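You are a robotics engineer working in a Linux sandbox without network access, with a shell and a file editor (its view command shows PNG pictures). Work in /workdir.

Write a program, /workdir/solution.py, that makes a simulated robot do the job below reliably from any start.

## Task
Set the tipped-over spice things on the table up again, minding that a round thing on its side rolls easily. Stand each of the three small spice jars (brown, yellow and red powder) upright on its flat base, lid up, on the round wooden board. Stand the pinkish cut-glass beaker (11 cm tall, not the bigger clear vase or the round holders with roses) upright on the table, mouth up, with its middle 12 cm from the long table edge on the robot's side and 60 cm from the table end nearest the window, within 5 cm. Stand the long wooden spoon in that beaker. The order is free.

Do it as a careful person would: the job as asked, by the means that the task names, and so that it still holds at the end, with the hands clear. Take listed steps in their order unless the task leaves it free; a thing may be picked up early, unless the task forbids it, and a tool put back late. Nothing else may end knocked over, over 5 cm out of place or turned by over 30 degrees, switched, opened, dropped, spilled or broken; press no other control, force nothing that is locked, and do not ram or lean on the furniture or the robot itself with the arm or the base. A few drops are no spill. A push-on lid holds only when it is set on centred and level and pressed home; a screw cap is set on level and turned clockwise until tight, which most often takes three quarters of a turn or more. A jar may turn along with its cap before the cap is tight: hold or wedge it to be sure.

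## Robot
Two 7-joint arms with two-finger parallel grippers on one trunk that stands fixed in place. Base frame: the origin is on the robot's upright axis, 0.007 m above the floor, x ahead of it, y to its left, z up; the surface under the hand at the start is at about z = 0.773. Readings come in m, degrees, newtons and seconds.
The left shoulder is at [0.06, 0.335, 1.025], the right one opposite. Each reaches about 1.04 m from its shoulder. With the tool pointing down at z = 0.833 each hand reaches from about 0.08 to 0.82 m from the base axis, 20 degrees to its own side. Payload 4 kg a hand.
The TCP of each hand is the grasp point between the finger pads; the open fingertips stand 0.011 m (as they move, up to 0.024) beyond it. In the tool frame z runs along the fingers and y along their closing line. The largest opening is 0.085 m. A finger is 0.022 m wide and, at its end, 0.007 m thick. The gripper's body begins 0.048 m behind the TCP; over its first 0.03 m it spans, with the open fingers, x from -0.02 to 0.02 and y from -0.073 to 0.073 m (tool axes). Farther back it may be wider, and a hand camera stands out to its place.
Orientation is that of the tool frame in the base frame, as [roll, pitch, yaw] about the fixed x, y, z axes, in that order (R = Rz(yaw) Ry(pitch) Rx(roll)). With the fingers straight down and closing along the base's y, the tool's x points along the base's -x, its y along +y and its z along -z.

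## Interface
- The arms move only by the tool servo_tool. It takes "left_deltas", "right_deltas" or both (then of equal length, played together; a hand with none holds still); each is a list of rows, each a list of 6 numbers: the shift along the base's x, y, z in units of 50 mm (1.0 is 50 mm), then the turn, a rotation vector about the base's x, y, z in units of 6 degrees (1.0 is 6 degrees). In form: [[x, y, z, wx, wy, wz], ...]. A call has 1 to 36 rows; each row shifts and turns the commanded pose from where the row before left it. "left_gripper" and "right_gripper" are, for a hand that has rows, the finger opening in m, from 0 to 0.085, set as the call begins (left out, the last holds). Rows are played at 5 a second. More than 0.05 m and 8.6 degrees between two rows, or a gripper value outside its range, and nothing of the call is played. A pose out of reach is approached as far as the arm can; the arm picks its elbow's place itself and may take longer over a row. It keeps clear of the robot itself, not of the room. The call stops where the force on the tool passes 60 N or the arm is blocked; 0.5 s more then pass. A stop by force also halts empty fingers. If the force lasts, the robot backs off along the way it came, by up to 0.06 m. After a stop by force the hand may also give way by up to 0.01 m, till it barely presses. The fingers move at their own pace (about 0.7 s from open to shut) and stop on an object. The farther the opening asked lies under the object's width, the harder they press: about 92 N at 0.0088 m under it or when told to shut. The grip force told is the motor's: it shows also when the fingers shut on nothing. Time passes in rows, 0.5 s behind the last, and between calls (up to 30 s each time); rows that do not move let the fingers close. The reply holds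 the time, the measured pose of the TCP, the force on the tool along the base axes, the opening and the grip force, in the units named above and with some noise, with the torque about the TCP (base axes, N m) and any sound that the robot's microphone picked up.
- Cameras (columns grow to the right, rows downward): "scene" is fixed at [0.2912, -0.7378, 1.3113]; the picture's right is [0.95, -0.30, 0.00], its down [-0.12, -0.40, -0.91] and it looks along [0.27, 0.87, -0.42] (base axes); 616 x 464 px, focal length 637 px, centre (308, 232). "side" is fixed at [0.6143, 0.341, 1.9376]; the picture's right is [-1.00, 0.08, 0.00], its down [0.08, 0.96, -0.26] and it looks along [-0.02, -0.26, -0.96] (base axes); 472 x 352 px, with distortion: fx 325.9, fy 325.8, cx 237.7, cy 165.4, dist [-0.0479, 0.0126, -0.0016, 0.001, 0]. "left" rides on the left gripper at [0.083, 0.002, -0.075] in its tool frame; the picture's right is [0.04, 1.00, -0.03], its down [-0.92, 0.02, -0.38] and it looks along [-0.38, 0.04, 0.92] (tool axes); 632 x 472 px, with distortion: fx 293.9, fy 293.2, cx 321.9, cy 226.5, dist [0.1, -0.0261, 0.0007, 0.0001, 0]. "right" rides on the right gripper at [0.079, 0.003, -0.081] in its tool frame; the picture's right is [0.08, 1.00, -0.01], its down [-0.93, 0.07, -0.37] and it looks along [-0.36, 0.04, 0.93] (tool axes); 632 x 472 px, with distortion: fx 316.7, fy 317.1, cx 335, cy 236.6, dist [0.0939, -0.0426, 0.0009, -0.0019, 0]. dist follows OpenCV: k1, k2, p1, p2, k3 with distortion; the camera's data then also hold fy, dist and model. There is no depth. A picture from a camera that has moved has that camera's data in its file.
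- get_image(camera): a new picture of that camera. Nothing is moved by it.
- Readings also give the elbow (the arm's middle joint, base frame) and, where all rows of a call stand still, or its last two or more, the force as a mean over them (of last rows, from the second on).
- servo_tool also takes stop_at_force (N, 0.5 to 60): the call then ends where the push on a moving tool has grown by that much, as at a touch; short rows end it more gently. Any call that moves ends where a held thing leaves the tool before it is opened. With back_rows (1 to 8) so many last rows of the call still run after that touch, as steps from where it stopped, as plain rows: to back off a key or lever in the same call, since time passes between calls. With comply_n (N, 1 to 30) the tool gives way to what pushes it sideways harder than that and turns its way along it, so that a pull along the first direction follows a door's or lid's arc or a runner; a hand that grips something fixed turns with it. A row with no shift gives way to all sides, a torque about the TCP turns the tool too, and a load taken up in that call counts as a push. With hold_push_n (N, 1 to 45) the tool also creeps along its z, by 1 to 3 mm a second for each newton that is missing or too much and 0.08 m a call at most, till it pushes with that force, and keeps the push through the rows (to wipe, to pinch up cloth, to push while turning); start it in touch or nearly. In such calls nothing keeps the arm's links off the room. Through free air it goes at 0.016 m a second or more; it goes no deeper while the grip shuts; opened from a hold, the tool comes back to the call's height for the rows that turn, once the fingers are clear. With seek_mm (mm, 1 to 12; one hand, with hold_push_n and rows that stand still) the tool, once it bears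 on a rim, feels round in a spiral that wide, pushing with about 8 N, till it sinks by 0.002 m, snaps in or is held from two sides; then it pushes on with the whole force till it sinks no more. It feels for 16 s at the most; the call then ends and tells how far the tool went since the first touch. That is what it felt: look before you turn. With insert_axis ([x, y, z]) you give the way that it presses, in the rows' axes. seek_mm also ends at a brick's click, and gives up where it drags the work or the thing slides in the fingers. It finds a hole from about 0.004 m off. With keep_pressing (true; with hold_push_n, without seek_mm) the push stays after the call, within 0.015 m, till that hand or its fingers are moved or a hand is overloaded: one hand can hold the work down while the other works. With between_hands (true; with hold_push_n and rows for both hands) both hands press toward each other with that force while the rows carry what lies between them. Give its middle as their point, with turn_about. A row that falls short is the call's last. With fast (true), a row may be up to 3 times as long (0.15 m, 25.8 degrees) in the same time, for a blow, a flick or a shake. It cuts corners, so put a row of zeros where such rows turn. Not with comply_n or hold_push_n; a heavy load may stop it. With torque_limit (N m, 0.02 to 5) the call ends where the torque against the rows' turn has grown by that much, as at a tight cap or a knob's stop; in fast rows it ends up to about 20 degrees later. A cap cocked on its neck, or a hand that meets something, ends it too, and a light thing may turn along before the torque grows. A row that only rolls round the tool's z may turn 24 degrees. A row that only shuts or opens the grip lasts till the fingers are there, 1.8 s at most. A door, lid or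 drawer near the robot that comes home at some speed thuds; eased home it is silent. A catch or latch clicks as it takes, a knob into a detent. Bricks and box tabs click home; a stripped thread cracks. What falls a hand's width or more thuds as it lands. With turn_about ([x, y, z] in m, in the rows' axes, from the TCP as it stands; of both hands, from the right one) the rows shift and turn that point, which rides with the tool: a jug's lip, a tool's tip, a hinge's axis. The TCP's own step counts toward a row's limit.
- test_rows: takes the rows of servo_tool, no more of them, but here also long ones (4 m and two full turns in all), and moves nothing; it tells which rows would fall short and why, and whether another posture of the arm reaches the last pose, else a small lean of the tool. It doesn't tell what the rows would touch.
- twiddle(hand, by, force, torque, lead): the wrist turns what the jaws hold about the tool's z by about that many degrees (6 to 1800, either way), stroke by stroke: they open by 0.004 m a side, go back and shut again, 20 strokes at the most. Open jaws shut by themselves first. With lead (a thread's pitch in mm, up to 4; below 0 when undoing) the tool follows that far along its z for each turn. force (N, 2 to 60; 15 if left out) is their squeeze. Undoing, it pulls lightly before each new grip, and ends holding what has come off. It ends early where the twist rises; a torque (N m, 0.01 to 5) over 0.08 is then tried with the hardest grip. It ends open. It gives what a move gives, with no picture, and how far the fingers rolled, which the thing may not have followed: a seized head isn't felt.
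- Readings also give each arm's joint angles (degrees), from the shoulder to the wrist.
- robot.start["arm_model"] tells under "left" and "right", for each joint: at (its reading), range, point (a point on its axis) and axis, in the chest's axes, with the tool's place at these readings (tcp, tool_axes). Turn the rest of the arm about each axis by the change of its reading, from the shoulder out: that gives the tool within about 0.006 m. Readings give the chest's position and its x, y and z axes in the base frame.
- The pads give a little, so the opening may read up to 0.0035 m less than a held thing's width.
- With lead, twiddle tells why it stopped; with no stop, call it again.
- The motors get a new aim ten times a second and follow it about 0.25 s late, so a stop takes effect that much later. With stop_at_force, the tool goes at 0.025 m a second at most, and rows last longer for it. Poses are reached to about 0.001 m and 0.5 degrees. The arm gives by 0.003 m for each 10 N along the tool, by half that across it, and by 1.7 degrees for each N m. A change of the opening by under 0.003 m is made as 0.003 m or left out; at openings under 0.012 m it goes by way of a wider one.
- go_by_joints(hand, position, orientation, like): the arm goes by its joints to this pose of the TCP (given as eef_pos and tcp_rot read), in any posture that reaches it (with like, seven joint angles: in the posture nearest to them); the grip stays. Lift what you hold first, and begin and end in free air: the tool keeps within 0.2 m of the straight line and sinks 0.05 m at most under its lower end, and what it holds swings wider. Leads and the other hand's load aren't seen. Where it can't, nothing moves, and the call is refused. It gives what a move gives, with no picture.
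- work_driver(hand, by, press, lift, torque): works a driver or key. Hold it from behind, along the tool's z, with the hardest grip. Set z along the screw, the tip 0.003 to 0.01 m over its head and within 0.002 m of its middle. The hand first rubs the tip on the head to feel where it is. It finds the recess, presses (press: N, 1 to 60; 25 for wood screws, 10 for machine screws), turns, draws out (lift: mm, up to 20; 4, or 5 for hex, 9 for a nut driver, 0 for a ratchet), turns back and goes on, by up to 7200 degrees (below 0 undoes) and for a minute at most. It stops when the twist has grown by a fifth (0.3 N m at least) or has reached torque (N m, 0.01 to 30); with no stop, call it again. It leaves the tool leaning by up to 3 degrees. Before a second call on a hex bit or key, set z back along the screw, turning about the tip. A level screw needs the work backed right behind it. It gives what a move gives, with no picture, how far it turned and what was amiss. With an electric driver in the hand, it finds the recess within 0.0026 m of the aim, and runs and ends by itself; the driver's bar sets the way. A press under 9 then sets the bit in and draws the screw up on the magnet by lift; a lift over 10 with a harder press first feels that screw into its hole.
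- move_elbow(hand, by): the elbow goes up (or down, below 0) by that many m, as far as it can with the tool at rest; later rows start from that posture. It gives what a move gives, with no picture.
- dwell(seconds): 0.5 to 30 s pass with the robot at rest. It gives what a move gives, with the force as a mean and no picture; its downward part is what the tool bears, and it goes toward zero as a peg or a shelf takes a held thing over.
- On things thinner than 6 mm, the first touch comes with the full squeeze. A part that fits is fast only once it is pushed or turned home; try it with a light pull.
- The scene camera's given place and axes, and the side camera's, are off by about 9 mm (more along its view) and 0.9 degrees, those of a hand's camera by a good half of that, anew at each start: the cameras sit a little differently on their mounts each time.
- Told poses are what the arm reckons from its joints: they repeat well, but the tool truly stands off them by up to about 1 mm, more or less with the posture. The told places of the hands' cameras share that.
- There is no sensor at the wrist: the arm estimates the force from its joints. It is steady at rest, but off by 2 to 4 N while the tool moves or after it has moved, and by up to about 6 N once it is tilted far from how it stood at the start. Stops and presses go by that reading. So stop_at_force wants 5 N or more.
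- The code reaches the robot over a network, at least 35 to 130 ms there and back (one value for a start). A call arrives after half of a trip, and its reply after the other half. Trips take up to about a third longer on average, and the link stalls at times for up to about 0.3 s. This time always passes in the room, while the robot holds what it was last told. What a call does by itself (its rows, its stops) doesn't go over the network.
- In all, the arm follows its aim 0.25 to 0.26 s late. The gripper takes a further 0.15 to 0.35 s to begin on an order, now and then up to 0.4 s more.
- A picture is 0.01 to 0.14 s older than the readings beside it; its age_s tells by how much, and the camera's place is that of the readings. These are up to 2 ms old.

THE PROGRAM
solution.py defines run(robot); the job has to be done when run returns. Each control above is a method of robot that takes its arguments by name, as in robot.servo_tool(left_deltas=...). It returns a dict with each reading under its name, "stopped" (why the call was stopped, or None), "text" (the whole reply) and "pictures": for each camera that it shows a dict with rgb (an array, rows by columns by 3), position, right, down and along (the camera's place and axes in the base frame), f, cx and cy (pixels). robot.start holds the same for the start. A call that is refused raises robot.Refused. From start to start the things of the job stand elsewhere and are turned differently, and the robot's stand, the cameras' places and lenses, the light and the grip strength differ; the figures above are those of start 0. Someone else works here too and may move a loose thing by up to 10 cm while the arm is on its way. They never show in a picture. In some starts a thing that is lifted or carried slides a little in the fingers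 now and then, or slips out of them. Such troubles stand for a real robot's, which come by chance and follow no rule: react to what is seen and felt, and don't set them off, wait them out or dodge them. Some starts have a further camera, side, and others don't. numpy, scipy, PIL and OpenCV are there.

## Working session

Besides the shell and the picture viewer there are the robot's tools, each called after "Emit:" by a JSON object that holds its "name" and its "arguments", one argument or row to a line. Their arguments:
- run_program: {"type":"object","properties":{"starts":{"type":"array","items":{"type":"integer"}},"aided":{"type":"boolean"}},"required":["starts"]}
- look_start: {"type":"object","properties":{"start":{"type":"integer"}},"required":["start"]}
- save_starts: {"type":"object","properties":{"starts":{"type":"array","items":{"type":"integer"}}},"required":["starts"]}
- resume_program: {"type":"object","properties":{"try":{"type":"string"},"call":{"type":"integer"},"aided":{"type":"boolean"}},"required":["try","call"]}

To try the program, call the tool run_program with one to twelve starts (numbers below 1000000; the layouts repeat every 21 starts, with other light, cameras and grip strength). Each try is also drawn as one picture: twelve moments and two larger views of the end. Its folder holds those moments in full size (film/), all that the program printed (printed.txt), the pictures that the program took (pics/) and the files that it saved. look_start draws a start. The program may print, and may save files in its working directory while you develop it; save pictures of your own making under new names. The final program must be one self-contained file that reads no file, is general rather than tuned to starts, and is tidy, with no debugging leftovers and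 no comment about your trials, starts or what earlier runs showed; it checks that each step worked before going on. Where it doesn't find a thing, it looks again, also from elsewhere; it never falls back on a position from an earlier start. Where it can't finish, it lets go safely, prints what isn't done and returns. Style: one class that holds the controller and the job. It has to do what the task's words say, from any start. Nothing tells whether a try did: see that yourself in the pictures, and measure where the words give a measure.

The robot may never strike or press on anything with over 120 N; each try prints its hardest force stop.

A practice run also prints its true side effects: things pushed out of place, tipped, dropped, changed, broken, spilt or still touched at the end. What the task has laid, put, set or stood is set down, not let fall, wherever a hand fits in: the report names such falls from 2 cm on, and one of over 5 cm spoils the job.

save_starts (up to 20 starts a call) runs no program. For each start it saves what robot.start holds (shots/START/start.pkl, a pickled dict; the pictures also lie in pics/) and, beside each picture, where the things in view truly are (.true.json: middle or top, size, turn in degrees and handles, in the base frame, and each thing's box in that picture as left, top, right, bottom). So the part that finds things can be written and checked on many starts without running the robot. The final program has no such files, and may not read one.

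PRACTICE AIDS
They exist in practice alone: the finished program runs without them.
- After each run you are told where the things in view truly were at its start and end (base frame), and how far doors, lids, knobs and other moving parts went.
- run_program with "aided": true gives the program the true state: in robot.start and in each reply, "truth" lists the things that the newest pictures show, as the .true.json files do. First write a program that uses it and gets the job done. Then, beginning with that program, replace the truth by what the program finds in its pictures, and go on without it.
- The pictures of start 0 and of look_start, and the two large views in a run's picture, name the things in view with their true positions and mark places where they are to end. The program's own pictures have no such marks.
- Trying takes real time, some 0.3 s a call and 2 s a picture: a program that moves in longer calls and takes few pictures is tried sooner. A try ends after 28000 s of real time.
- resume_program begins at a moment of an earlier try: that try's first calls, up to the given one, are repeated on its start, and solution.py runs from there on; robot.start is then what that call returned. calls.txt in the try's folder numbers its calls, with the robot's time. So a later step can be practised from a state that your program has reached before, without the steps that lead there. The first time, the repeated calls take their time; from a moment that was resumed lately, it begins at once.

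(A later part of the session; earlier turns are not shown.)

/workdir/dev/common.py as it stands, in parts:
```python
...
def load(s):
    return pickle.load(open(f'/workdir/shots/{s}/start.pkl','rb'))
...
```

```bash
cd /workdir && cat dev/p2_see.py
```

```text
    # ------------------------------------------------------------------ pictures

    def look(self, hands=tuple(SIDE)):
        """Takes a picture with each of these hands' cameras."""
        return [self.make_view(hand, self.robot.get_image(camera=hand)["pictures"][hand]) for hand in hands]

    def make_view(self, hand, picture):
        """Straightens a hand camera's picture and masks that hand's fingers in it."""
        lens = np.array([[picture["f"], 0, picture["cx"]],
                         [0, picture.get("fy", picture["f"]), picture["cy"]], [0, 0, 1]])
        raw = np.ascontiguousarray(picture["rgb"], np.uint8)
        maps = cv2.initUndistortRectifyMap(lens, np.array(picture.get("dist", np.zeros(5)), float),
                                           None, lens, raw.shape[1::-1], cv2.CV_32FC1)
        axes = np.column_stack([picture[name] for name in ("right", "down", "along")])
        view = Record(hand=hand, lens=lens, told_at=np.array(picture["position"], float),
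                      told_axes=Rotation.from_matrix(axes).as_matrix())
        view.rgb = cv2.remap(raw, *maps, cv2.INTER_CUBIC, borderMode=cv2.BORDER_REPLICATE)
        self.correct(view)

        free = cv2.remap(np.ones(raw.shape[:2], np.uint8), *maps, cv2.INTER_NEAREST)
        half = self.reading[hand + "_gripper_width"] / 2
        pad = ((-0.015, 0.015), (half - 0.003, half + 0.018), (-0.03, self.finger_reach(2 * half) + 0.005))
        knuckle = ((-0.022, 0.022), (half - 0.003, 0.078), (-0.055, -0.02))
        pose = self.pose[hand]
        for box, side in itertools.product((pad, knuckle), (1, -1)):
            corners = np.array(list(itertools.product(*box))) * [1, side, 1]
            pixels = self.project(view, pose[:3] + corners @ self.axes_of(pose).T)
            cv2.fillConvexPoly(free, cv2.convexHull(pixels.astype(np.int32)), 0)
        view.free = cv2.erode(free, np.ones((5, 5)), borderValue=0)

        # Edges are kept as vectors of twice their angle, so that mere texture averages out.
        tones = cv2.GaussianBlur(np.log(np.float32(view.rgb) / 255 + 0.15), (0, 0), 0.7)
        dx, dy = cv2.Scharr(tones, -1, 1, 0) / 32, cv2.Scharr(tones, -1, 0, 1) / 32
        steep = np.sqrt((dx * dx + dy * dy).mean(2)) + 1e-6
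        weight = view.free / (steep * ((steep + cv2.GaussianBlur(steep, (0, 0), 2.5)) / 2 + 0.02))
        edges = np.dstack([(dx * dx - dy * dy).mean(2) * weight, 2 * (dx * dy).mean(2) * weight, view.free])
        view.sharp = np.int16(EDGE_UNIT * edges)
        view.soft = cv2.GaussianBlur(view.sharp, (0, 0), 2.5)
        return view

    def correct(self, view):
        """Applies what is known of a camera's true seat and colour cast."""
        seat = self.seat[view.hand]
        view.at = view.told_at + view.told_axes @ seat[:3]
        view.axes = view.told_axes @ Rotation.from_rotvec(seat[3:]).as_matrix()
        view.colour = cv2.convertScaleAbs(cv2.GaussianBlur(view.rgb, (0, 0), 0.8) * self.white[view.hand])

    @staticmethod
    def project(view, points):
        rays = (points - view.at) @ (view.axes @ view.lens.T)
        return (rays[..., :2] / np.maximum(rays[..., 2:], 0.005)).astype(np.float32)

    @staticmethod
    def hsv(rgb):
        """Hue (degrees, from -60), saturation and value."""
        flat = cv2.cvtColor(np.float32(rgb).reshape(-1, 1, 3) / 255, cv2.COLOR_RGB2HSV).reshape(np.shape(rgb))
        return (flat[..., 0] + 60) % 360 - 60, flat[..., 1], flat[..., 2]

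    def balance_white(self, views):
        """Takes each camera's colour cast from the bright, nearly grey things that it shows."""
        for hand in SIDE:
            pixels = np.vstack([view.rgb[view.free > 0][::7] for view in views if view.hand == hand]) / 255
            pixels = pixels[pixels.max(1) < 0.98]
            for tint in (0.3, 0.15):
                balanced = pixels * self.white[hand]
                grey = pixels[balanced.min(1) > (1 - tint) * balanced.max(1)]
                white = np.median(grey[grey.mean(1) >= np.percentile(grey.mean(1), 80)], 0)
                self.white[hand] = white.mean() / white

    @staticmethod
    def match_features(views):
        """Gives pairs of view numbers and, for each pair, two camera rays to the same spot."""
        sift = cv2.SIFT_create(1500, contrastThreshold=0.015, enable_precise_upscale=True)
        rays, looks = [], []
        for view in views:
            spots, look = sift.detectAndCompute(np.uint8(255 * (view.rgb.mean(2) / 255) ** 0.6), view.free)
            rays.append(np.array([(*spot.pt, 1) for spot in spots]) @ np.linalg.inv(view.lens).T)
            looks.append(np.sqrt(look / look.sum(1, keepdims=True)))
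        pairs, sights = [], []
        for i, j in itertools.combinations(range(len(views)), 2):
            alike = looks[i] @ looks[j].T
            own, other = np.arange(len(alike)), alike.argmax(1)
            best, mutual = alike[own, other], alike.argmax(0)[other] == own
            alike[own, other] = 0
            for k in own[mutual & (1 - best < 0.6 * (1 - alike.max(1)))]:
                pairs.append((i, j))
                sights.append((rays[i][k], rays[j][other[k]]))
        return np.array(pairs), np.array(sights)

    def calibrate(self, views):
        """Finds how the hand cameras truly sit, by making their rays meet, and the table's height."""
        pairs, sights = self.match_features(views)
        camera = np.array([list(SIDE).index(view.hand) for view in views])
        told_at = np.array([view.told_at for view in views])
        told_axes = np.array([view.told_axes for view in views])
        unit = np.repeat([0.005, 0.01], 3)

        def meet(guess, chosen):
            seats = (guess.reshape(2, 6) * unit)[camera]
            at = (told_at + np.einsum("nij,nj->ni", told_axes, seats[:, :3]))[pairs[chosen]]
            axes = told_axes @ Rotation.from_rotvec(seats[:, 3:]).as_matrix()
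            a, b = np.einsum("nkij,nkj->kni", axes[pairs[chosen]], sights[chosen])
            base, normal = at[:, 1] - at[:, 0], np.cross(a, b)
            area = (normal * normal).sum(1) + 1e-12
            far_a, far_b = ((np.cross(base, ray) * normal).sum(1) / area for ray in (b, a))
            miss = 300 * (base * normal).sum(1) / np.sqrt(area) / (np.hypot(far_a, far_b) + 1e-9)
            return miss, at[:, 0] + a * far_a[:, None], np.minimum(far_a, far_b)

        guess = np.zeros(12)
        for pixels in (10, 1.5):
            miss, _, far = meet(guess, slice(None))
            good = (abs(miss) < pixels) & (far > 0.2) & (far < 2)
            guess = least_squares(lambda g: np.r_[meet(g, good)[0], 0.3 * g], guess,
                                  loss="soft_l1", f_scale=0.3).x
        miss, spots, _ = meet(guess, good)
        heights = spots[(abs(miss) < 0.6) & (spots[:, 0] < 0.66), 2]
        levels = np.arange(0.66, 0.90, 0.0005)
        votes = np.exp(-((heights[:, None] - levels) / 0.0015) ** 2).sum(0)
        peaks = (votes == ndimage.maximum_filter1d(votes, 15)) & (votes > 0.5 * votes.max())
        self.table_z = levels[peaks][0]
        self.seat = dict(zip(SIDE, guess.reshape(2, 6) * unit))
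        self.balance_white(views)
        for view in views:
            self.correct(view)

    # ------------------------------------------------------------------ maps

    def flatten(self, view, image, height):
        """Redraws a view's image on the map, as if all in it lay at that height over the table."""
        plane = np.column_stack([(0, CELL, 0), (CELL, 0, 0), np.r_[MAP_ORIGIN, self.table_z + height] - view.at])
        warp = view.lens @ view.axes.T @ plane
        flat = cv2.warpPerspective(image, warp, MAP_SHAPE[::-1], flags=cv2.INTER_LINEAR | cv2.WARP_INVERSE_MAP)
        rows, columns = np.ogrid[:MAP_SHAPE[0], :MAP_SHAPE[1]]
        flat[warp[2, 0] * columns < -warp[2, 1] * rows - warp[2, 2]] = 0
        return flat

    def top_view(self, views, height):
        """The views' median colour of each map cell at that height; black where none shows it."""
        seen = np.array([self.flatten(view, view.free, height) > 0 for view in views])
        stack = np.array([self.flatten(view, view.colour, height) for view in views])
        stack |= np.uint8(255) * ~seen[..., None]
        stack.sort(0)
        middle = np.maximum(seen.sum(0) - 1, 0) // 2
        return np.take_along_axis(stack, middle[None, ..., None], 0)[0] * seen.any(0)[..., None]

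    def places(self, mask, height, step):
        """Points on a grid of that many cells where the mask is set."""
        cells = np.argwhere(mask[::step, ::step]) * step
        return np.column_stack([MAP_ORIGIN + cells * CELL, np.full(len(cells), self.table_z + height)])

    def on_table(self, points):
        """Distances of points from the table's near edge and from its end at the window."""
        return np.moveaxis((points[..., :2] - self.corner) @ self.table_axes, -1, 0)

    @staticmethod
    def disc(radius):
        cells = 2 * round(radius / CELL) + 1
        return cv2.getStructuringElement(cv2.MORPH_ELLIPSE, (cells, cells))

    # ------------------------------------------------------------------ outlines

    @staticmethod
    def make_shape(sides=(), rims=(), oval=None):
        """Samples a shape: stations on its round sides, points on its edges, and its whole skin."""
        stations, edges, skin = [], [], []

        def circle(count):
            return [np.array([np.cos(a), np.sin(a), 0]) for a in np.arange(count) * 2 * np.pi / count]

        for line in sides:
            heights, radii = np.transpose(line)
            along = np.linspace(heights[0], heights[-1], min(3 + int(np.ptp(heights) / 0.009), 16))
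            wide = np.interp(along, heights, radii)
            stations += [(*station, side) for station in zip(along, wide, np.gradient(wide, along))
                         for side in (1, -1)]
            skin += [UP * height + out * np.interp(height, heights, radii)
                     for height in np.arange(heights[0], heights[-1] + 0.003, 0.004)
                     for out in circle(int(1600 * radii.max()))]
        for height, radius, facing in rims:
            edges += [(UP * height + out * radius, np.cross(UP, out), UP * facing, out)
                      for out in circle(int(14 + 450 * radius))]
            skin += [UP * height + out * radius for out in circle(int(1600 * radius))]
        if oval:
            middle, half_length, half_width = oval
            face = np.array([1.0, 0, 0])
            for c, s, _ in circle(24):
                point = np.array([0.004, s * half_width, middle + c * half_length])
                edges.append((point, (0, c * half_width, -s * half_length), face, -face))
            skin += [(x, s * half_width * part, middle + c * half_length * part)
                     for c, s, _ in circle(50) for x, part in ((0.008, 1), (-0.004, 0.5))]
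        return Record(stations=np.float32(stations).reshape(-1, 4).T,
                      edges=np.float32(edges).reshape(-1, 4, 3).transpose(1, 0, 2), skin=np.array(skin))

    def outline(self, kind, view, at, axes, size):
        """For many poses of a shape: its outline's points and normals in a camera's frame, and which show."""
        shape = self.shapes[kind]
        foot = np.float32((at - view.at) @ view.axes / size[:, None])
        turned = np.float32(axes.transpose(0, 2, 1) @ view.axes)
        eye = -np.einsum("nij,nj->ni", turned, foot)

        point, tangent, face, flank = shape.edges
        sight = point - eye[:, None]
        shows = ((sight * face).sum(2) < 0) | ((sight * flank).sum(2) < 0)

        height, radius, slope, side = shape.stations
        aside = np.hypot(eye[:, :1], eye[:, 1:2]) + 1e-6
        cos = (radius + slope * (eye[:, 2:] - height)) / aside
        sin = side * np.sqrt(np.maximum(1 - cos * cos, 0))
        out_x = (cos * eye[:, :1] - sin * eye[:, 1:2]) / aside
        out_y = (cos * eye[:, 1:2] + sin * eye[:, :1]) / aside
        grazing = np.dstack(np.broadcast_arrays(radius * out_x, radius * out_y, height)) - eye[:, None]
        normal = np.dstack(np.broadcast_arrays(out_x, out_y, -slope))
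        return (np.hstack([sight, grazing]) @ turned, np.hstack([np.cross(sight, tangent), normal]) @ turned,
                np.hstack([shows, abs(cos) < 1]))

    def support(self, kind, views, at, axes, size=1.0, edges="sharp"):
        """How well the pictures' edges follow a shape's outline, for many poses: 0 not at all, about 1 fully."""
        axes, size = np.broadcast_to(axes, (len(at), 3, 3)), np.broadcast_to(size, len(at))
        total, count = np.zeros(len(at)), np.full(len(at), 3.0 * len(views))
        for view in views:
            pixels = self.project(view, at + 0.05 * axes[:, :, 2])
            framed = np.flatnonzero((abs(pixels - view.lens[:2, 2]) < 1.3 * view.lens[:2, 2]).all(1))
            for some in (framed[i:i + 1000] for i in range(0, len(framed), 1000)):
                sight, normal, shows = self.outline(kind, view, at[some], axes[some], size[some])
                pixels = sight @ np.float32(view.lens[:2].T) / np.maximum(sight[..., 2:], 0.005)
                found = cv2.remap(getattr(view, edges), pixels, None, cv2.INTER_LINEAR) / EDGE_UNIT
                x, y = normal[..., 0], normal[..., 1]
                along = (found[..., 0] * (x * x - y * y) + found[..., 1] * 2 * x * y) / (x * x + y * y + 1e-12)
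                total[some] += (along * shows).sum(1)
                count[some] += (found[..., 2] * shows).sum(1)
        return total / count

    def fit(self, thing, views, shifts=((0.004, 0, 0), (0, 0.004, 0)), turns=(), growth=0.0, pivot=0.05):
        """Gives the thing as it best fits the pictures nearby.

        It may move by about the given shifts, turn by about the given angles (radians) round its own
        x and y at the pivot's height, and change its size by about the growth.
        """
        ways = np.array([(*shift, 0, 0, 0, 0) for shift in shifts]
                        + [(0, 0, 0, *turn * axis, 0) for turn, axis in zip(turns, thing.axes.T)]
                        + [(0, 0, 0, 0, 0, 0, growth)])

        def posed(amounts):
            change = amounts @ ways
            axes = Rotation.from_rotvec(change[:, 3:6]).as_matrix() @ thing.axes
            return (thing.at + change[:, :3] + pivot * (thing.axes[:, 2] - axes[:, :, 2]), axes,
                    np.clip(thing.size + change[:, 6], 0.88, 1.12))

        amounts = self.random.normal(size=(40 * len(ways), len(ways)))
        amounts[0] = 0
        for edges in ["soft"] * 2 + ["sharp"] * 4:
            scores = self.support(thing.kind, views, *posed(amounts), edges)
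            best = amounts[np.argsort(0.002 * (amounts ** 2).sum(1) - scores)[:4 * len(ways)]]
            spread = 1.3 * np.cov(best.T) + 0.002 * np.eye(len(ways))
            amounts = np.vstack([best, self.random.multivariate_normal(best[:3].mean(0), spread, 20 * len(ways))])
        (at,), (axes,), (size,) = posed(best[:1])
        return self.changed(thing, at=at, axes=axes, size=size, score=scores.max())

    def search(self, kind, views, points, axes, count, pivot=0.0, **freedom):
        """Tries a shape with its pivot at all points in all orientations, and fits the best few."""
        points, axes = np.repeat(points, len(axes), 0), np.tile(axes, (len(points), 1, 1))
        at = points - pivot * axes[:, :, 2]
        scores = self.support(kind, views, at, axes, edges="soft")
        found = []
        while len(found) < count and len(scores) and scores.max() > 0.05:
            k = scores.argmax()
            found.append(self.fit(Record(kind=kind, at=at[k], axes=axes[k], size=1.0), views, **freedom))
            scores[np.linalg.norm(points - points[k], axis=1) < 0.025] = 0
        return sorted(found, key=lambda thing: -thing.score)

    @staticmethod
    def changed(record, **changes):
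        return Record(**{**vars(record), **changes})

    @staticmethod
    def orientations(tip, step):
        """A thing's axes when tipped by that many degrees from upright, toward all sides."""
        return Rotation.from_euler("yz", [(-tip, way) for way in np.arange(0, 360, step)], degrees=True).as_matrix()

    @staticmethod
    def stands(thing):
        return thing.axes[2, 2] > 0.7

    def colours(self, thing, views, low, high, radius, least_slant=0.45):
        """Hue, saturation and value of the pixels that show a thing, from aside, between two heights along it."""
        pixels = [np.zeros((1, 3))]
        along, across = np.meshgrid(np.linspace(low, high, 7), np.linspace(-radius, radius, 7))
        axis = thing.axes[:, 2]
        for view in views:
            sideways = np.cross(axis, thing.at - view.at)
            if np.linalg.norm(sideways) > least_slant * np.linalg.norm(thing.at - view.at):
                sideways /= np.linalg.norm(sideways)
                spots = self.project(view, thing.at + along[..., None] * axis + across[..., None] * sideways)
                free = cv2.remap(view.free, spots, None, cv2.INTER_NEAREST) > 0
                pixels.append(cv2.remap(view.colour, spots, None, cv2.INTER_LINEAR)[free])
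        return self.hsv(np.vstack(pixels))
```

```bash
cd /workdir && cat dev/p3_find.py dev/debug.py; ls runs; ls runs/011*; sed -n 425,470p runs/011_start900009/calls.txt
```

```text
    # ------------------------------------------------------------------ finding things

    def find_corner(self, top):
        """Finds the table's near edge by its darkness, and its end on the robot's right by the wood's grain."""
        tones = np.dstack([np.log(np.float32(top).mean(2) / 255 + 0.05), np.float32(top.max(2) > 0)])

        def sample(ahead, along, frame):
            points = np.stack(np.meshgrid(ahead, along, indexing="ij"), -1) @ frame.T
            found = cv2.remap(tones, np.float32((points - MAP_ORIGIN)[..., ::-1] / CELL), None, cv2.INTER_LINEAR)
            return np.ma.masked_array(found[..., 0], found[..., 1] < 0.999)

        def darkening(strip):
            return np.pad((strip[:-4] - strip[4:]).clip(-0.5, 0.5).filled(0).mean(1), 2)

        ahead = np.arange(0.25, 0.62, CELL)
        frames = Rotation.from_euler("z", np.arange(-16, 16, 0.25), degrees=True).as_matrix()[:, :2, :2]
        steps = np.array([darkening(sample(ahead, np.arange(-0.6, 0.6, 0.015), frame)) for frame in frames])
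        turn, k = np.unravel_index(steps.argmax(), steps.shape)
        frame, near = frames[turn], ahead[k]

        along = np.arange(-1.0, -0.2, CELL)
        strip = sample(near + 0.02 + CELL * np.arange(90), along, frame).reshape(-1, 3, len(along)).mean(1)
        grain = np.ma.log(np.ma.median(abs(strip[:, :-6] + strip[:, 6:] - 2 * strip[:, 3:-3]), 0) + 0.003)
        seen, grain = along[6:][~np.ma.getmaskarray(grain)], grain.compressed()
        before = np.arange(1, len(grain))
        split = (np.cumsum(grain.mean() - grain)[:-1] / np.sqrt(before * before[::-1])).argmax() + 1
        if steps.max() < 0.15 or grain[split:].mean() - grain[:split].mean() < 0.4:
            raise RuntimeError("the table's corner was not found")
        end = (ndimage.uniform_filter1d(darkening(strip.T), 3) - 3 * abs(along - seen[split])).argmax()
        self.table_axes, self.corner = frame, frame @ (near, along[end])

    def find_board(self, views):
        """Finds the round board and the glass bowl on it."""
        hue, saturation, value = self.hsv(self.top_view(views, BOARD_HEIGHT))
        wood = np.float32((hue > 5) & (hue < 38) & (saturation > 0.4) & (value > 0.25))
        cover = cv2.filter2D(wood, -1, np.float32(self.disc(RADIUS["board"])), borderType=cv2.BORDER_CONSTANT)
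        boards = self.search("board", views, self.places(cover > 0.93 * cover.max(), 0, 2), [np.eye(3)], 1,
                             growth=0.03)
        if not boards or boards[0].score < 0.15:
            raise RuntimeError("the board was not found")
        middle = np.linalg.norm(self.cells - boards[0].at[:2], axis=2) < 0.12
        bowls = self.search("bowl", views, self.places(middle, BOARD_HEIGHT, 2), [np.eye(3)], 3,
                            shifts=0.004 * np.eye(3), growth=0.04)
        return boards[0], bowls[:1]

    def find_jars(self, views, board):
        """Finds the jars by their lids: standing, lying, or propped up at one end."""
        lids = []
        for view in views:
            hue, saturation, value = self.hsv(view.colour)
            lid = (hue > 14) & (hue < 70) & (saturation > 0.33) & (value > 0.52)
            lids.append(np.dstack([lid * view.free, view.free]))
        from_board = np.linalg.norm(self.cells - board.at[:2], axis=2) - RADIUS["board"] * board.size
        table = (self.on_table(self.cells)[0] > -0.05) & (from_board > 0.005)
        rim = (abs(from_board - 0.02) < 0.07) | table & (self.doubt > 0)
        postures = [(floor, region, tip) for floor, region in ((0, table), (BOARD_HEIGHT, from_board < 0.03))
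                    for tip in (0, 90)] + [(0, rim, tip) for tip in (58, 68, 78, 102, 112, 122)]
        found = []
        for floor, region, tip in postures:
            height = floor + LID_MIDDLE * max(np.cos(np.radians(tip)), 0) + RADIUS["jar"] * np.sin(np.radians(tip))
            votes = cv2.blur(np.float32(sum(self.flatten(view, lid, height) for view, lid in zip(views, lids))), (5, 5))
            points = self.places(region & (votes[..., 0] > 0.5 * votes[..., 1] / (1 + self.doubt) + 0.3), height, 3)
            if tip == 0:
                found += self.search("jar", views, points, [np.eye(3)], 6, LID_MIDDLE, shifts=0.003 * np.eye(3))
            elif tip == 90:
                found += self.search("jar", views, points, self.orientations(tip, 10), 7, LID_MIDDLE, turns=[0.08])
            else:
                propped = self.search("jar", views, points, self.orientations(tip, 10), 2, LID_MIDDLE,
                                      shifts=0.003 * np.eye(3), turns=[0.08, 0.06])
                found += [self.changed(jar, score=jar.score - 0.06) for jar in propped if abs(jar.axes[2, 2]) > 0.1]
        jars = []
        for jar in sorted(found, key=lambda jar: -jar.score):
            hue, saturation, value = self.colours(jar, views, 0.090, 0.099, 0.015)
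            coloured = (hue > 10) & (hue < 70) & (saturation > 0.3) & (value > 0.35)
            if jar.score > 0.5 and coloured.mean() > 0.3 and all(self.gap(jar, other) > 0.03 for other in jars):
                jars.append(jar)
        return jars[:3]

    @staticmethod
    def gap(vessel, other):
        """The least distance between the axes of two jars or glasses."""
        a, b = (thing.at + np.linspace(0.015, 0.088, 8)[:, None] * thing.axes[:, 2] for thing in (vessel, other))
        return np.linalg.norm(a[:, None] - b, axis=2).min()

    def is_the_beaker(self, glass, views):
        """The beaker is pinkish, and it is paler and bulges more than a clear tumbler."""
        hue, saturation, value = self.colours(glass, views, 0.012, 0.098, 0.028, least_slant=0)
        if glass.score < 0.42 or np.mean((hue < 30) & (saturation < 0.35) & (value > 0.2)) < 0.55:
            return False
        cup = self.fit(self.changed(glass, kind="cup"), views, shifts=0.004 * np.eye(3), growth=0.04)
        return 2 * glass.score - cup.score + min(np.median(value), 0.45) > 0.82

    def find_glasses(self, views, board, jars):
        """Finds the beaker, and the tumblers, mugs and tins that must not be knocked."""
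        from_edge = self.on_table(self.cells)[0]
        near = (from_edge > 0.01) & (from_edge < 0.45) & (np.linalg.norm(self.cells - board.at[:2], axis=2) > 0.18)
        points = self.places(near, 0, 4)

        def guesses():
            yield from self.search("beaker", views, points, [np.eye(3)], 6, growth=0.025)
            lying = [self.search("beaker", views, self.places(near, RADIUS["beaker"], 6), ways, 4, 0.055,
                                 shifts=0.003 * np.eye(3), turns=[0.1, 0.03], growth=0.02)
                     for ways in np.split(self.orientations(90, 15), 2)]
            yield from sorted(sum(lying, []), key=lambda glass: -glass.score)

        beaker = next((glass for glass in guesses() if self.is_the_beaker(glass, views)), None)
        cups = []
        for cup in self.search("cup", views, points, [np.eye(3)], 14, shifts=0.004 * np.eye(3), growth=0.04):
            if (cup.score > (0.3 if self.on_table(cup.at)[0] < 0.22 else 0.42)
                    and all(self.gap(cup, thing) > 0.06 for thing in jars + [beaker] if thing)
                    and all(self.gap(cup, other) > 0.1 for other in cups)):
                cups.append(cup)
        return beaker, cups

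    def is_wooden(self, spoon, views):
        hue, saturation, value = self.colours(spoon, views, 0.13, 0.28, 0.002)
        return np.mean((hue > 10) & (hue < 55) & (saturation > 0.15) & (value > 0.3)) > 0.5

    def find_spoon(self, views, beaker):
        """Finds the spoon: by its handle if it stands in the beaker, else by its pale bowl."""
        if beaker and self.stands(beaker):
            offsets = np.array(list(itertools.product(np.arange(-0.024, 0.025, 0.008), repeat=2)))
            points = beaker.at + np.column_stack([offsets, np.full(len(offsets), BEAKER_HEIGHT)])
            leans = np.vstack([self.orientations(tip, 150 / tip) for tip in range(3, 36, 3)])
            for handle in self.search("handle", views, points, leans, 2, 0.105, turns=[0.02, 0.02]):
                if handle.score > 0.45 and self.is_wooden(handle, views):
                    return self.changed(handle, kind="spoon")
        from_edge = self.on_table(self.cells)[0]
        spoons = []
        for tip in (90, 86, 94, 82, 98, 77, 103, 71, 65, 110):
            height = RADIUS["spoon"] + max(np.cos(np.radians(tip)) * np.array([0.03, -0.25]))
            hue, saturation, value = self.hsv(self.top_view(views, height + 0.004))
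            pale = np.float32((hue > 15) & (hue < 50) & (saturation > 0.18) & (saturation < 0.55) & (value > 0.48))
            bowls = (cv2.blur(pale, (15, 15)) > 0.8 / (1 + self.doubt)) & (from_edge > -0.12) & (from_edge < 0.5)
            flat = tip == 90
            found = self.search("spoon", views, self.places(bowls, height, 4), self.orientations(tip, 3), 3, 0.042,
                                shifts=0.004 * np.eye(3)[:3 - flat], turns=[0.02] * (2 - flat), growth=0.02)
            spoons += [spoon for spoon in found if spoon.score > 0.5 and self.is_wooden(spoon, views)]
            if any(spoon.score > 0.8 for spoon in spoons):
                break
        return max(spoons, key=lambda spoon: spoon.score, default=None)

    def without(self, view, things):
        """A view in which these things are masked."""
        hidden = np.zeros_like(view.free)
        for thing in things:
            skin = self.shapes[thing.kind].skin
            for part in (skin[skin[:, 2] < 0.11], skin[skin[:, 2] > 0.08]):
                pixels = self.project(view, thing.at + thing.size * part @ thing.axes.T)
                cv2.fillConvexPoly(hidden, cv2.convexHull(np.int32(pixels)), 1)
        return self.changed(view, free=view.free * (1 - cv2.dilate(hidden, np.ones((7, 7)))))

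    def find_clutter(self, views, board, things):
        """Heights assumed for whatever else shows on the table: dishes are low, all the rest may be tall."""
        from_edge, from_end = self.on_table(self.cells)
        top = self.top_view([self.without(view, things) for view in views], 0)
        _, saturation, value = self.hsv(cv2.blur(top, (3, 3)))
        front = np.ma.masked_array(value, (from_edge < 0.01) | (from_edge > 0.2) | (value == 0))
        bare = ndimage.median_filter(np.ma.median(front, 0).filled(1), 125)
        odd = np.uint8(((value > 1.6 * bare) | (saturation > 0.55)) & (from_edge > 0.01) & (from_end > 0.01))
        known = np.uint8(sum(self.height_of(thing) for thing in things + [board]) > 0)
        odd = cv2.morphologyEx(odd * (1 - cv2.dilate(known, self.disc(0.016))), cv2.MORPH_OPEN, self.disc(0.004))
        blobs, count = ndimage.label(odd)
        middles = np.array(ndimage.mean(from_edge, blobs, np.arange(count + 1)))
        heights = odd * np.where(middles[blobs] < 0.18, 0.12, 0.028)
        behind = (from_edge > self.on_table(board.at)[0] - 0.03) & (known == 0)
        return np.float32(np.where(behind, 0.2, heights))

    def tour(self):
        """Takes pictures from all stations; after a doubtful round, from somewhat different ones."""
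        views = []
        for station in STATIONS:
            station = station + min(self.doubt, 2) * self.random.uniform(-1, 1, 6) * (0.02, 0.01, 0, 3, 3, 6)
            self.move({hand: [self.station(hand, station)] for hand in SIDE}, left_gripper=WIDE, right_gripper=WIDE)
            views += self.look()
        return views

    def understand(self, views):
        """Finds everything on the table that matters."""
        board, bowls = self.find_board(views)
        jars = self.find_jars(views, board)
        beaker, cups = self.find_glasses(views, board, jars)
        spoon = self.find_spoon(views, beaker)
        things = [thing for thing in jars + [beaker, spoon] + bowls if thing]
        self.scene = Record(board=board, jars=jars, beaker=beaker, spoon=spoon, things=things + cups,
                            clutter=self.find_clutter(views, board, things))
        self.map_obstacles(self.scene.things)


import pickle, traceback, time
np.set_printoptions(precision=3, suppress=True, linewidth=220)
def _log(*a):
    print(*[round(float(x), 4) if isinstance(x, (float, np.floating)) else x for x in a], file=open('dbg.txt', 'a'))
class _Spy:
    def __init__(s, robot):
        s.r = robot; s.start = robot.start; s.Refused = robot.Refused; s.n = 0; s.truth = {}; s.pics = 0; s.see(robot.start)
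    def see(s, r):
        for t in r.get('truth') or []:
            if 'centre' in t and t['name'] != 'lid': s.truth[t['name']] = t
    def __getattr__(s, name):
        def call(**kw):
            s.n += 1
            try: r = getattr(s.r, name)(**kw)
            except Exception as e:
                _log('  #', s.n, name, 'REFUSED', e); raise
            s.see(r)
            if name == 'get_image': s.pics += 1
            elif name == 'test_rows':
                if 'every row is in reach' not in r: _log('  #', s.n, 'test', r['text'][:260].replace('\n', ' '))
            else:
                hs = [h for h in SIDE if h + '_deltas' in kw or kw.get('hand') == h]
                odd = [(k, v) for k, v in r.items() if 'reach' in k or 'sound' in k or 'heard' in k]
                if len(hs) == 1 or r['stopped'] or odd:
                    _log('  #', s.n, name[:5], r['t'], *[f"{h[0]} n{len(kw.get(h + '_deltas', []))} {np.array(r[h + '_eef_pos'])} F{np.round(r[h + '_wrist_force'])} w{r[h + '_gripper_width']} g{r[h + '_grasp_force']} q{np.int32(r[h + '_joint angles'])} e{r[h + '_elbow'][2]:.2f}" for h in hs], r['stopped'] or '', odd or '')
            return r
        return call
class _Dev(SpiceTable):
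    shots = []; events = []; scores = []
    def err(s, t):
        mid = t.at + t.axes[:, 2] * t.size * {'jar': 0.0515, 'beaker': 0.0555, 'spoon': 0.148}.get(t.kind, 0.05)
        c = [(np.linalg.norm(mid - v['centre']), k, np.int32(1000 * (mid - v['centre']))) for k, v in s.robot.truth.items() if t.kind in k or t.kind == 'cup']
        return f"{t.kind} {mid} ax{t.axes[:, 2].round(2)} sz{t.size:.2f} sc{t.score:.2f}" + (' ~%s %s' % min(c, key=lambda x: x[0])[1:] if c else '')
    def make_view(s, hand, picture):
        v = super().make_view(hand, picture); v.no = len(s.shots)
        s.shots.append(dict(hand=hand, pose=s.pose[hand].copy(), width=s.reading[hand + '_gripper_width'], call=s.robot.n, truth=dict(s.robot.truth),
                            pic={k: x for k, x in picture.items() if k != 'rgb'}))
        return v
    def understand(s, views):
        s.events.append(('survey', [v.no for v in views]))
        super().understand(views)
        _log('SURVEY', views[0].no, 'table', s.table_z, 'place', s.beaker_place(), 'board', s.scene.board.at, s.scene.board.size, s.scene.board.score)
        for t in s.scene.things: _log('    ', s.err(t))
    def choose(s, *a):
        p = super().choose(*a)
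        _log('PLAN', p.thing.kind, p.hand, round(p.cost, 1), p.grasp.opening, p.take, p.put)
        return p
    def refit(s, thing, views, pivot):
        s.events.append(('refit', [v.no for v in views], thing))
        try: f = super().refit(thing, views, pivot)
        except RuntimeError:
            _log('REFIT failed', views[0].no, s.err(s.lastfit), 'was', s.err(thing)); raise
        _log('REFIT', views[0].no, s.err(f), 'moved', np.int32(1000 * (f.at - thing.at))); return f
    def fit(s, *a, **k):
        s.lastfit = super().fit(*a, **k); s.scores = s.scores[-1:] + [s.lastfit.score]; return s.lastfit
    def in_hand(s, plan, views, *a):
        f = super().in_hand(plan, views, *a)
        s.events.append(('inhand', [v.no for v in views], s.changed(plan, relief=None)))
        def held(p):
            ax = s.axes_of(s.pose[p.hand]) @ p.grasp.axes.T
            return s.err(s.changed(p.thing, at=s.pose[p.hand][:3] - ax @ p.grasp.at, axes=ax)).split('~')[-1]
        ang = np.degrees(Rotation.from_matrix(f.grasp.axes @ plan.grasp.axes.T).magnitude())
        _log('INHAND', views[0].no, 'sc%.2f/%.2f' % tuple(s.scores[-2:]), 'slide', np.int32(1000 * (f.grasp.at - plan.grasp.at)), 'turn %.0f' % ang, 'fit', held(f), 'assumed', held(plan)[-14:]); return f
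def run(robot):
    j = _Dev(_Spy(robot))
    try: j.work()
    finally:
        import resource; _log('RSS', resource.getrusage(0).ru_maxrss // 1024, 'cpu', time.process_time())
        pickle.dump(dict(shots=j.shots, events=j.events, seat=j.seat, white=j.white, table_z=j.table_z, corner=j.corner, table_axes=j.table_axes), open('log.pkl', 'wb'))
003_start0
004_start0
004_start13
004_start19
004_start4
005_start0
005_start1
005_start11
005_start15
005_start16
005_start17
005_start19
005_start3
005_start5
005_start8
006_start0
006_start15
007_start1
007_start10
007_start11
007_start12
007_start2
007_start3
007_start4
007_start5
007_start6
007_start7
007_start8
007_start9
008_start1
008_start10
008_start11
008_start13
008_start14
008_start16
008_start4
008_start5
008_start7
008_start8
009_start17
009_start18
009_start19
009_start20
009_start21
009_start23
009_start24
009_start27
009_start29
009_start30
009_start33
009_start36
011_start900002
011_start900003
011_start900008
011_start900009
011_start900010
011_start900011
011_start900012
011_start900014
011_start900016
011_start900018
012_start900009
013_start900018
runs/011_start900002:
calls.txt
dbg.txt
film
film.png
log.pkl
pics
printed.txt
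solution.py

runs/011_start900003:
calls.txt
dbg.txt
film
film.png
log.pkl
pics
printed.txt
solution.py

runs/011_start900008:
calls.txt
dbg.txt
film
film.png
log.pkl
pics
printed.txt
solution.py

runs/011_start900009:
calls.txt
dbg.txt
film
film.png
log.pkl
pics
printed.txt
solution.py

runs/011_start900010:
calls.txt
dbg.txt
film
film.png
log.pkl
pics
printed.txt
solution.py

runs/011_start900011:
calls.txt
dbg.txt
film
film.png
log.pkl
pics
printed.txt
solution.py

runs/011_start900012:
calls.txt
dbg.txt
film
film.png
log.pkl
pics
printed.txt
solution.py

runs/011_start900014:
calls.txt
dbg.txt
film
film.png
log.pkl
pics
printed.txt
solution.py

runs/011_start900016:
calls.txt
dbg.txt
film
film.png
log.pkl
pics
printed.txt
solution.py

runs/011_start900018:
calls.txt
dbg.txt
film
film.png
log.pkl
pics
printed.txt
solution.py
425 742.7 s get_image
426 744.2 s servo_tool
427 744.3 s get_image
428 744.5 s get_image
429 746.0 s servo_tool
430 746.1 s get_image
431 746.2 s get_image
432 747.8 s servo_tool
433 747.9 s get_image
434 748.0 s get_image
435 749.4 s servo_tool
436 749.4 s get_image
437 749.6 s get_image
438 758.1 s servo_tool
439 760.3 s servo_tool
440 762.9 s servo_tool
441 763.7 s servo_tool
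442 764.5 s servo_tool
443 765.3 s servo_tool
444 766.0 s servo_tool
445 766.8 s servo_tool
446 767.6 s servo_tool
447 768.4 s servo_tool
448 769.2 s servo_tool
449 770.0 s servo_tool
450 770.8 s servo_tool
451 771.5 s servo_tool
452 772.3 s servo_tool
453 773.1 s servo_tool
454 773.9 s servo_tool
455 774.7 s servo_tool
456 775.5 s servo_tool
457 776.3 s servo_tool
458 777.1 s servo_tool
459 777.9 s servo_tool
460 778.6 s servo_tool
461 779.4 s servo_tool
462 780.2 s servo_tool
463 781.0 s servo_tool
464 781.8 s servo_tool
465 782.6 s servo_tool
466 783.4 s servo_tool
467 784.2 s servo_tool
468 785.0 s servo_tool
469 785.8 s servo_tool
470 786.5 s servo_tool
```

```bash
cd /workdir && grep -n "PLAN spoon" runs/011_start900009/dbg.txt; grep -E "# (43[0-9]|44[0-4]) " runs/011_start900009/dbg.txt | cut -c1-420; echo; head -20 runs/012_start900009/dbg.txt | cut -c1-500; cat dev/ed.py
```

```text
206:PLAN spoon left 0.9 0.036 [   0.558    0.16     0.809    1.965    7.755 -104.216] [  0.568  -0.241   0.96   44.352 -52.857 -50.   ]
241:PLAN spoon right 0.6 0.036 [ 0.568  0.008  0.809  1.     7.937 82.816] [  0.571  -0.237   0.96   59.756 -34.5   150.   ]
300:PLAN spoon right 1.3 0.036 [  0.68   -0.327   0.807   0.     -0.    -65.043] [  0.57   -0.24    0.96   58.985 -49.495 -40.   ]
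  # 432 servo 747.8 r n4 [ 0.57  -0.24   1.083] F[-0. -0. -1.] w0.0112 g29.5 q[  93   57   85  114   35   24 -102] e1.25  
  # 435 servo 749.4 r n3 [ 0.57  -0.238  1.084] F[-1.  0. -1.] w0.0112 g29.7 q[  93   56   85  114   35   24 -102] e1.25  
  # 438 servo 758.1 r n30 [ 0.571 -0.24   0.954] F[ 0.  0. -0.] w0.0112 g30.1 q[  89   74   76  117   26   16 -112] e1.13 stopped in row 22 (right hand): the force on the tool changed by as much as was asked; the commanded pose now lies on the row's line, as far along as the tool got 
  # 439 servo 760.3 r n5 [ 0.57  -0.239  0.954] F[-1. -1. -0.] w0.036 g0.1 q[  90   74   76  117   26   16 -112] e1.13  
  # 440 servo 762.9 r n10 [ 0.507 -0.185  0.973] F[-2.  1. -1.] w0.036 g0.0 q[ 101   69   74  116   26   30 -112] e1.17  
  # 441 servo 763.7 r n9 [ 0.507 -0.186  0.978] F[-1.  1. -1.] w0.036 g0.0 q[ 101   68   74  116   26   30 -112] e1.17  [('right hand out of reach, approached as far as the arm can', "row 1 (row 1: the arm would meet the robot's body; short by 0.016 m and 0.0 degrees)")]
  # 442 servo 764.5 r n30 [ 0.507 -0.186  0.977] F[-1.  1. -1.] w0.036 g0.0 q[ 101   68   74  116   26   30 -112] e1.17  [('right hand out of reach, approached as far as the arm can', "row 1 (row 1: the arm would meet the robot's body; short by 0.015 m and 0.0 degrees)")]
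  # 443 servo 765.3 r n9 [ 0.507 -0.186  0.977] F[-1.  1. -1.] w0.036 g0.1 q[ 101   68   74  116   26   30 -112] e1.17  [('right hand out of reach, approached as far as the arm can', "row 1 (row 1: the arm would meet the robot's body; short by 0.015 m and 0.0 degrees)")]
  # 444 servo 766.0 r n30 [ 0.507 -0.186  0.978] F[-1.  1. -1.] w0.036 g0.0 q[ 101   68   74  116   26   30 -112] e1.17  [('right hand out of reach, approached as far as the arm can', "row 1 (row 1: the arm would meet the robot's body; short by 0.015 m and 0.0 degrees)")]

  # 3 servo 764.0 r n7 [ 0.507 -0.186  0.974] F[-1.  1. -1.] w0.036 g0.1 q[ 101   69   74  116   26   30 -112] e1.17  [('right hand out of reach, approached as far as the arm can', "row 1 (row 1: the arm would meet the robot's body; short by 0.028 m and 7.0 degrees)")]
  # 4 move_ 764.8 r n0 [ 0.507 -0.186  0.974] F[-1.  1. -1.] w0.036 g0.0 q[ 101   69   74  116   26   30 -112] e1.17  [('right hand out of reach, approached as far as the arm can', 'row 1')]
  # 5 servo 765.6 r n7 [ 0.507 -0.186  0.974] F[-1.  1. -1.] w0.036 g0.1 q[ 101   69   74  116   26   30 -112] e1.17  [('right hand out of reach, approached as far as the arm can', "row 1 (row 1: the arm would meet the robot's body; short by 0.029 m and 7.0 degrees)")]
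  # 6 move_ 766.5 r n0 [ 0.507 -0.186  0.974] F[-1.  1. -1.] w0.036 g0.0 q[ 101   69   74  116   26   30 -112] e1.17  [('right hand out of reach, approached as far as the arm can', 'row 1')]
  # 7 servo 767.3 r n28 [ 0.507 -0.186  0.974] F[-1.  1. -1.] w0.036 g0.1 q[ 101   69   74  116   26   30 -112] e1.17  [('right hand out of reach, approached as far as the arm can', "row 1 (row 1: the arm would meet the robot's body; short by 0.011 m and 5.0 degrees)")]
  # 8 move_ 768.2 r n0 [ 0.507 -0.186  0.974] F[-1.  1. -1.] w0.036 g0.1 q[ 101   69   74  116   26   30 -112] e1.17  [('right hand out of reach, approached as far as the arm can', 'row 1')]
  # 11 servo 769.2 r n7 [ 0.507 -0.186  0.974] F[-1.  1. -1.] w0.036 g0.1 q[ 101   69   74  116   26   30 -112] e1.17  [('right hand out of reach, approached as far as the arm can', "row 1 (row 1: the arm would meet the robot's body; short by 0.029 m and 7.0 degrees)")]
  # 12 move_ 770.1 r n0 [ 0.507 -0.186  0.974] F[-1.  1. -1.] w0.036 g0.0 q[ 101   69   74  116   26   30 -112] e1.17  [('right hand out of reach, approached as far as the arm can', 'row 1')]
  # 13 servo 770.9 r n7 [ 0.507 -0.186  0.974] F[-1.  1. -1.] w0.036 g0.0 q[ 101   69   74  116   26   30 -112] e1.17  [('right hand out of reach, approached as far as the arm can', "row 1 (row 1: the arm would meet the robot's body; short by 0.029 m and 7.0 degrees)")]
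  # 14 move_ 771.8 r n0 [ 0.507 -0.186  0.974] F[-1.  1. -1.] w0.036 g0.1 q[ 101   69   74  116   26   30 -112] e1.17  [('right hand out of reach, approached as far as the arm can', 'row 1')]
  # 15 servo 772.5 r n28 [ 0.507 -0.186  0.974] F[-1.  1. -1.] w0.036 g0.0 q[ 101   69   74  116   26   30 -112] e1.17  [('right hand out of reach, approached as far as the arm can', "row 1 (row 1: the arm would meet the robot's body; short by 0.011 m and 5.0 degrees)")]
  # 16 move_ 773.4 r n0 [ 0.507 -0.186  0.974] F[-1.  1. -1.] w0.036 g0.1 q[ 101   69   74  116   26   30 -112] e1.17  [('right hand out of reach, approached as far as the arm can', 'row 1')]
  # 19 servo 774.5 r n7 [ 0.507 -0.186  0.974] F[-1.  1. -1.] w0.036 g0.1 q[ 101   69   74  116   26   30 -112] e1.17  [('right hand out of reach, approached as far as the arm can', "row 1 (row 1: the arm would meet the robot's body; short by 0.029 m and 7.0 degrees)")]
  # 20 move_ 775.4 r n0 [ 0.507 -0.186  0.974] F[-1.  1. -1.] w0.036 g0.1 q[ 101   69   74  116   26   30 -112] e1.17  [('right hand out of reach, approached as far as the arm can', 'row 1')]
  # 21 servo 776.1 r n7 [ 0.507 -0.186  0.974] F[-1.  1. -1.] w0.036 g0.1 q[ 101   69   74  116   26   30 -112] e1.17  [('right hand out of reach, approached as far as the arm can', "row 1 (row 1: the arm would meet the robot's body; short by 0.029 m and 7.0 degrees)")]
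  # 22 move_ 777.0 r n0 [ 0.507 -0.186  0.974] F[-1.  1. -1.] w0.036 g0.1 q[ 101   69   74  116   26   30 -112] e1.17  [('right hand out of reach, approached as far as the arm can', 'row 1')]
  # 23 servo 777.8 r n28 [ 0.507 -0.186  0.974] F[-1.  1. -1.] w0.036 g0.1 q[ 101   69   74  116   26   30 -112] e1.17  [('right hand out of reach, approached as far as the arm can', "row 1 (row 1: the arm would meet the robot's body; short by 0.011 m and 5.0 degrees)")]
  # 24 move_ 778.7 r n0 [ 0.507 -0.186  0.974] F[-1.  1. -1.] w0.036 g0.0 q[ 101   69   74  116   26   30 -112] e1.17  [('right hand out of reach, approached as far as the arm can', 'row 1')]
  # 27 servo 779.8 r n7 [ 0.507 -0.186  0.974] F[-1.  1. -1.] w0.036 g0.0 q[ 101   69   74  116   26   30 -112] e1.17  [('right hand out of reach, approached as far as the arm can', "row 1 (row 1: the arm would meet the robot's body; short by 0.029 m and 7.0 degrees)")]
  # 28 move_ 780.6 r n0 [ 0.507 -0.186  0.974] F[-1.  1. -1.] w0.036 g0.2 q[ 101   69   74  116   26   30 -112] e1.17  [('right hand out of reach, approached as far as the arm can', 'row 1')]
import re
def sub(f,a,b):
    p='/workdir/dev/'+f; s=open(p).read(); assert s.count(a)==1,(f,a,s.count(a)); open(p,'w').write(s.replace(a,b))
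def method(f,name,new):
    """replace a whole method (without its decorator) by new text"""
    p='/workdir/dev/'+f; s=open(p).read()
    m=re.search(r'^    def '+name+r'\(.*?(?=\n\n    (def |@|# ---)|\n\n\ndef |\n*\Z)',s,re.S|re.M); assert m,name
    open(p,'w').write(s[:m.start()]+new.strip('\n')+s[m.end():])
```

```bash
cd /workdir && python - <<'E'
import pickle,glob
s=pickle.load(open(sorted(glob.glob('shots/*/start.pkl'))[0],'rb'))
import pprint
pprint.pprint(s['arm_model']['right'],width=200)
pprint.pprint(s['arm_model']['left'],width=200)
E
grep -h "^PLAN" runs/00[89]*/dbg.txt | grep spoon | cut -c1-200
```

```text
{'at': [31.19, 7.92, -4.94, 70.39, 0.74, 101.71, 143.97],
 'axis': [[0.0, 0.0, 1.0], [-0.5179, 0.8555, 0.0], [-0.1179, -0.0714, -0.9905], [-0.5888, 0.8082, 0.0119], [-0.7928, -0.5746, -0.2031], [-0.5867, 0.8098, -0.0008], [-0.0007, 0.0005, 1.0]],
 'point': [[0.06, -0.33, -0.1284], [0.0628, -0.3346, 0.0], [0.0909, -0.325, 0.2084], [0.1119, -0.3049, 0.4168], [0.2734, -0.1799, 0.4592], [0.3573, -0.1189, 0.4807], [0.3573, -0.1189, 0.3133]],
 'range': [[-175.0, 175.0], [-126.0, 126.0], [-175.0, 175.0], [2.0, 145.0], [-175.0, 175.0], [-117.0, 117.0], [-175.0, 175.0]],
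 'slides': [False, False, False, False, False, False, False],
 'tcp': [0.3574, -0.1189, 0.1712],
 'tool_axes': [[-1.0, 0.0017, -0.0007], [0.0017, 1.0, -0.0005], [0.0007, -0.0005, -1.0]]}
{'at': [-0.96, 10.25, -26.15, 81.28, 4.52, 89.38, 155.01],
 'axis': [[0.0, 0.0, -1.0], [-0.0167, 0.9999, 0.0], [0.178, 0.003, 0.984], [0.4186, 0.9048, -0.0784], [0.9072, -0.4205, -0.0088], [0.4206, 0.9073, 0.0004], [0.002, -0.0005, -1.0]],
 'point': [[0.06, 0.33, -0.1284], [0.0599, 0.3354, 0.0], [0.0972, 0.3424, 0.207], [0.132, 0.3372, 0.4145], [0.3184, 0.2438, 0.4132], [0.4145, 0.1991, 0.4123], [0.4147, 0.1989, 0.2448]],
 'range': [[-175.0, 175.0], [-126.0, 126.0], [-175.0, 175.0], [2.0, 145.0], [-175.0, 175.0], [-117.0, 117.0], [-175.0, 175.0]],
 'slides': [False, False, False, False, False, False, False],
 'tcp': [0.415, 0.1988, 0.1028],
 'tool_axes': [[-1.0, -0.0021, -0.002], [-0.0021, 1.0, -0.0005], [0.002, -0.0005, -1.0]]}
PLAN spoon left 1.9 0.036 [ 0.474  0.446  0.807  7.877  1.398 10.061] [   0.567   -0.098    0.963   64.839  -23.599 -200.   ]
PLAN spoon left 1.1 0.036 [ 0.539  0.156  0.802 -0.965 -7.942 83.075] [  0.514  -0.195   0.959  44.352 -52.857 -50.   ]
PLAN spoon left 1.8 0.036 [  0.516   0.133   0.802  -0.873  -7.952 -96.263] [  0.499  -0.198   0.959 -23.599 -64.839  70.   ]
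PLAN spoon left 2.1 0.036 [  0.634   0.091   0.815   0.371   7.991 -92.659] [  0.492  -0.201   0.968  44.352 -52.857 -50.   ]
PLAN spoon right 1.1 0.036 [  0.506   0.013   0.803  -3.054   7.394 -67.558] [  0.528  -0.209   0.959  52.857 -44.352 -40.   ]
PLAN spoon left 3.7 0.036 [  0.486   0.514   0.8    -4.134 -17.519  76.722] [  0.58   -0.115   1.011  51.095 -29.5   -30.   ]
PLAN spoon left 1.0 0.036 [   0.464    0.159    0.8      6.038   16.957 -109.601] [  0.548  -0.094   0.954  51.095 -29.5   -30.   ]
PLAN spoon left 1.4 0.036 [  0.494   0.152   0.797  -2.288   7.666 -73.38 ] [  0.524  -0.203   0.981  44.352 -52.857 -50.   ]
PLAN spoon left 0.4 0.036 [  0.547   0.229   0.8    -5.139   6.131 -50.028] [  0.581  -0.101   0.957  59.756 -34.5   -30.   ]
PLAN spoon left 0.8 0.036 [ 0.559  0.47   0.807 -1.053 -7.93  82.439] [  0.546  -0.159   0.961  52.857 -44.352 -40.   ]
PLAN spoon left 1.4 0.036 [   0.39     0.243    0.802    6.303   16.86  -110.499] [  0.526  -0.115   0.987  45.197 -37.924 -40.   ]
PLAN spoon left 1.6 0.036 [ 0.467  0.401  0.805  7.994 -0.312 -2.238] [  0.507  -0.173   0.964 -23.599 -64.839  70.   ]
PLAN spoon left 0.7 0.036 [ 0.594  0.338  0.802  0.43  -7.988 93.083] [  0.557  -0.17    0.961  52.857 -44.352 -40.   ]
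PLAN spoon left 1.6 0.036 [ 0.558  0.269  0.802  0.525 -7.983 93.76 ] [  0.553  -0.174   0.96   34.5   -59.756 -60.   ]
PLAN spoon left 1.3 0.036 [  0.49    0.313   0.797   4.449  -6.649 123.792] [  0.501  -0.228   0.958  44.352 -52.857 -50.   ]
PLAN spoon left 0.5 0.036 [ 0.631  0.337  0.813 -0.671 -7.972 85.191] [  0.598  -0.117   0.972  59.756 -34.5   -30.   ]
PLAN spoon left 1.1 0.036 [ 0.604  0.237  0.813 -0.675 -7.972 85.163] [  0.594  -0.121   0.971  44.352 -52.857 -50.   ]
PLAN spoon left 1.1 0.036 [  0.477   0.426   0.802 -17.42    4.534 -14.588] [  0.516  -0.129   0.955  45.197 -37.924 -40.   ]
PLAN spoon left 0.7 0.036 [  0.565   0.388   0.804  -2.563   7.578 -71.317] [  0.538  -0.178   0.961  52.857 -44.352 -40.   ]
PLAN spoon left 1.2 0.036 [ 0.531  0.157  0.806 -5.475 -5.833 46.817] [  0.494  -0.214   0.961  44.352 -52.857 -50.   ]
PLAN spoon left 0.6 0.036 [   0.488    0.216    0.799    2.16     7.703 -105.664] [  0.558  -0.178   0.953  52.857 -44.352 -40.   ]
PLAN spoon left 1.2 0.036 [   0.401    0.27     0.801    6.348   16.844 -110.65 ] [  0.521  -0.108   0.958  45.197 -37.924 -40.   ]
PLAN spoon left 1.0 0.036 [  0.571   0.353   0.798   2.256  -7.675 106.382] [  0.535  -0.182   0.953  52.857 -44.352 -40.   ]
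PLAN spoon left 0.9 0.036 [   0.558    0.159    0.809    1.955    7.758 -104.141] [  0.568  -0.237   0.964  44.352 -52.857 -50.   ]
PLAN spoon right 1.5 0.036 [ 0.559  0.142  0.81   4.224 17.497 76.428] [  0.571  -0.232   0.964  51.095 -29.5   150.   ]
PLAN spoon left 1.5 0.036 [  0.52    0.182   0.808   7.871  -1.431 -10.301] [   0.585   -0.062    0.967   64.839  -23.599 -200.   ]
```

```bash
cd /workdir && cat > solution.py <<'E'
import numpy as np
def run(robot):
    print(robot.start['right_elbow'], robot.start['left_elbow'], robot.start['left_eef_pos'], robot.start['left_joint angles'])
    for row in ([0,0,1,0,0,0],[0,0,.2,0,0,0],[1,0,1,0,0,0],[0,-1,1,0,0,0],[0,1,1,0,0,0],[-1,0,1,0,0,0],[0,-1,0,0,0,0],[1,0,0,0,0,0],[0,0,0,0,0,3],[0,0,0,0,0,-3],[0,0,1,0,0,3],[0,0,4,0,0,0],[0,0,4,0,0,5],[0,0,0,2,2,0],[0,0,0,-2,-2,0]):
        r=robot.test_rows(right_deltas=[row])
        print(row, r['text'][:200].replace('\n',' '))
    for by in (-0.03,0.03):
        r=robot.move_elbow(hand='right',by=by)
        print(by, r['right_elbow'], [(k,v) for k,v in r.items() if 'reach' in k])
    p=np.array(r['right_eef_pos'])+[0,0,0.02]
    try:
        r=robot.go_by_joints(hand='right',position=p.tolist(),orientation=r['right_tcp_rot'],like=[40,11,0,95,-40,85,-100])
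        print(r['text'][:900])
    except robot.Refused as e: print('refused',e)
E
```

```text
(no output)
```

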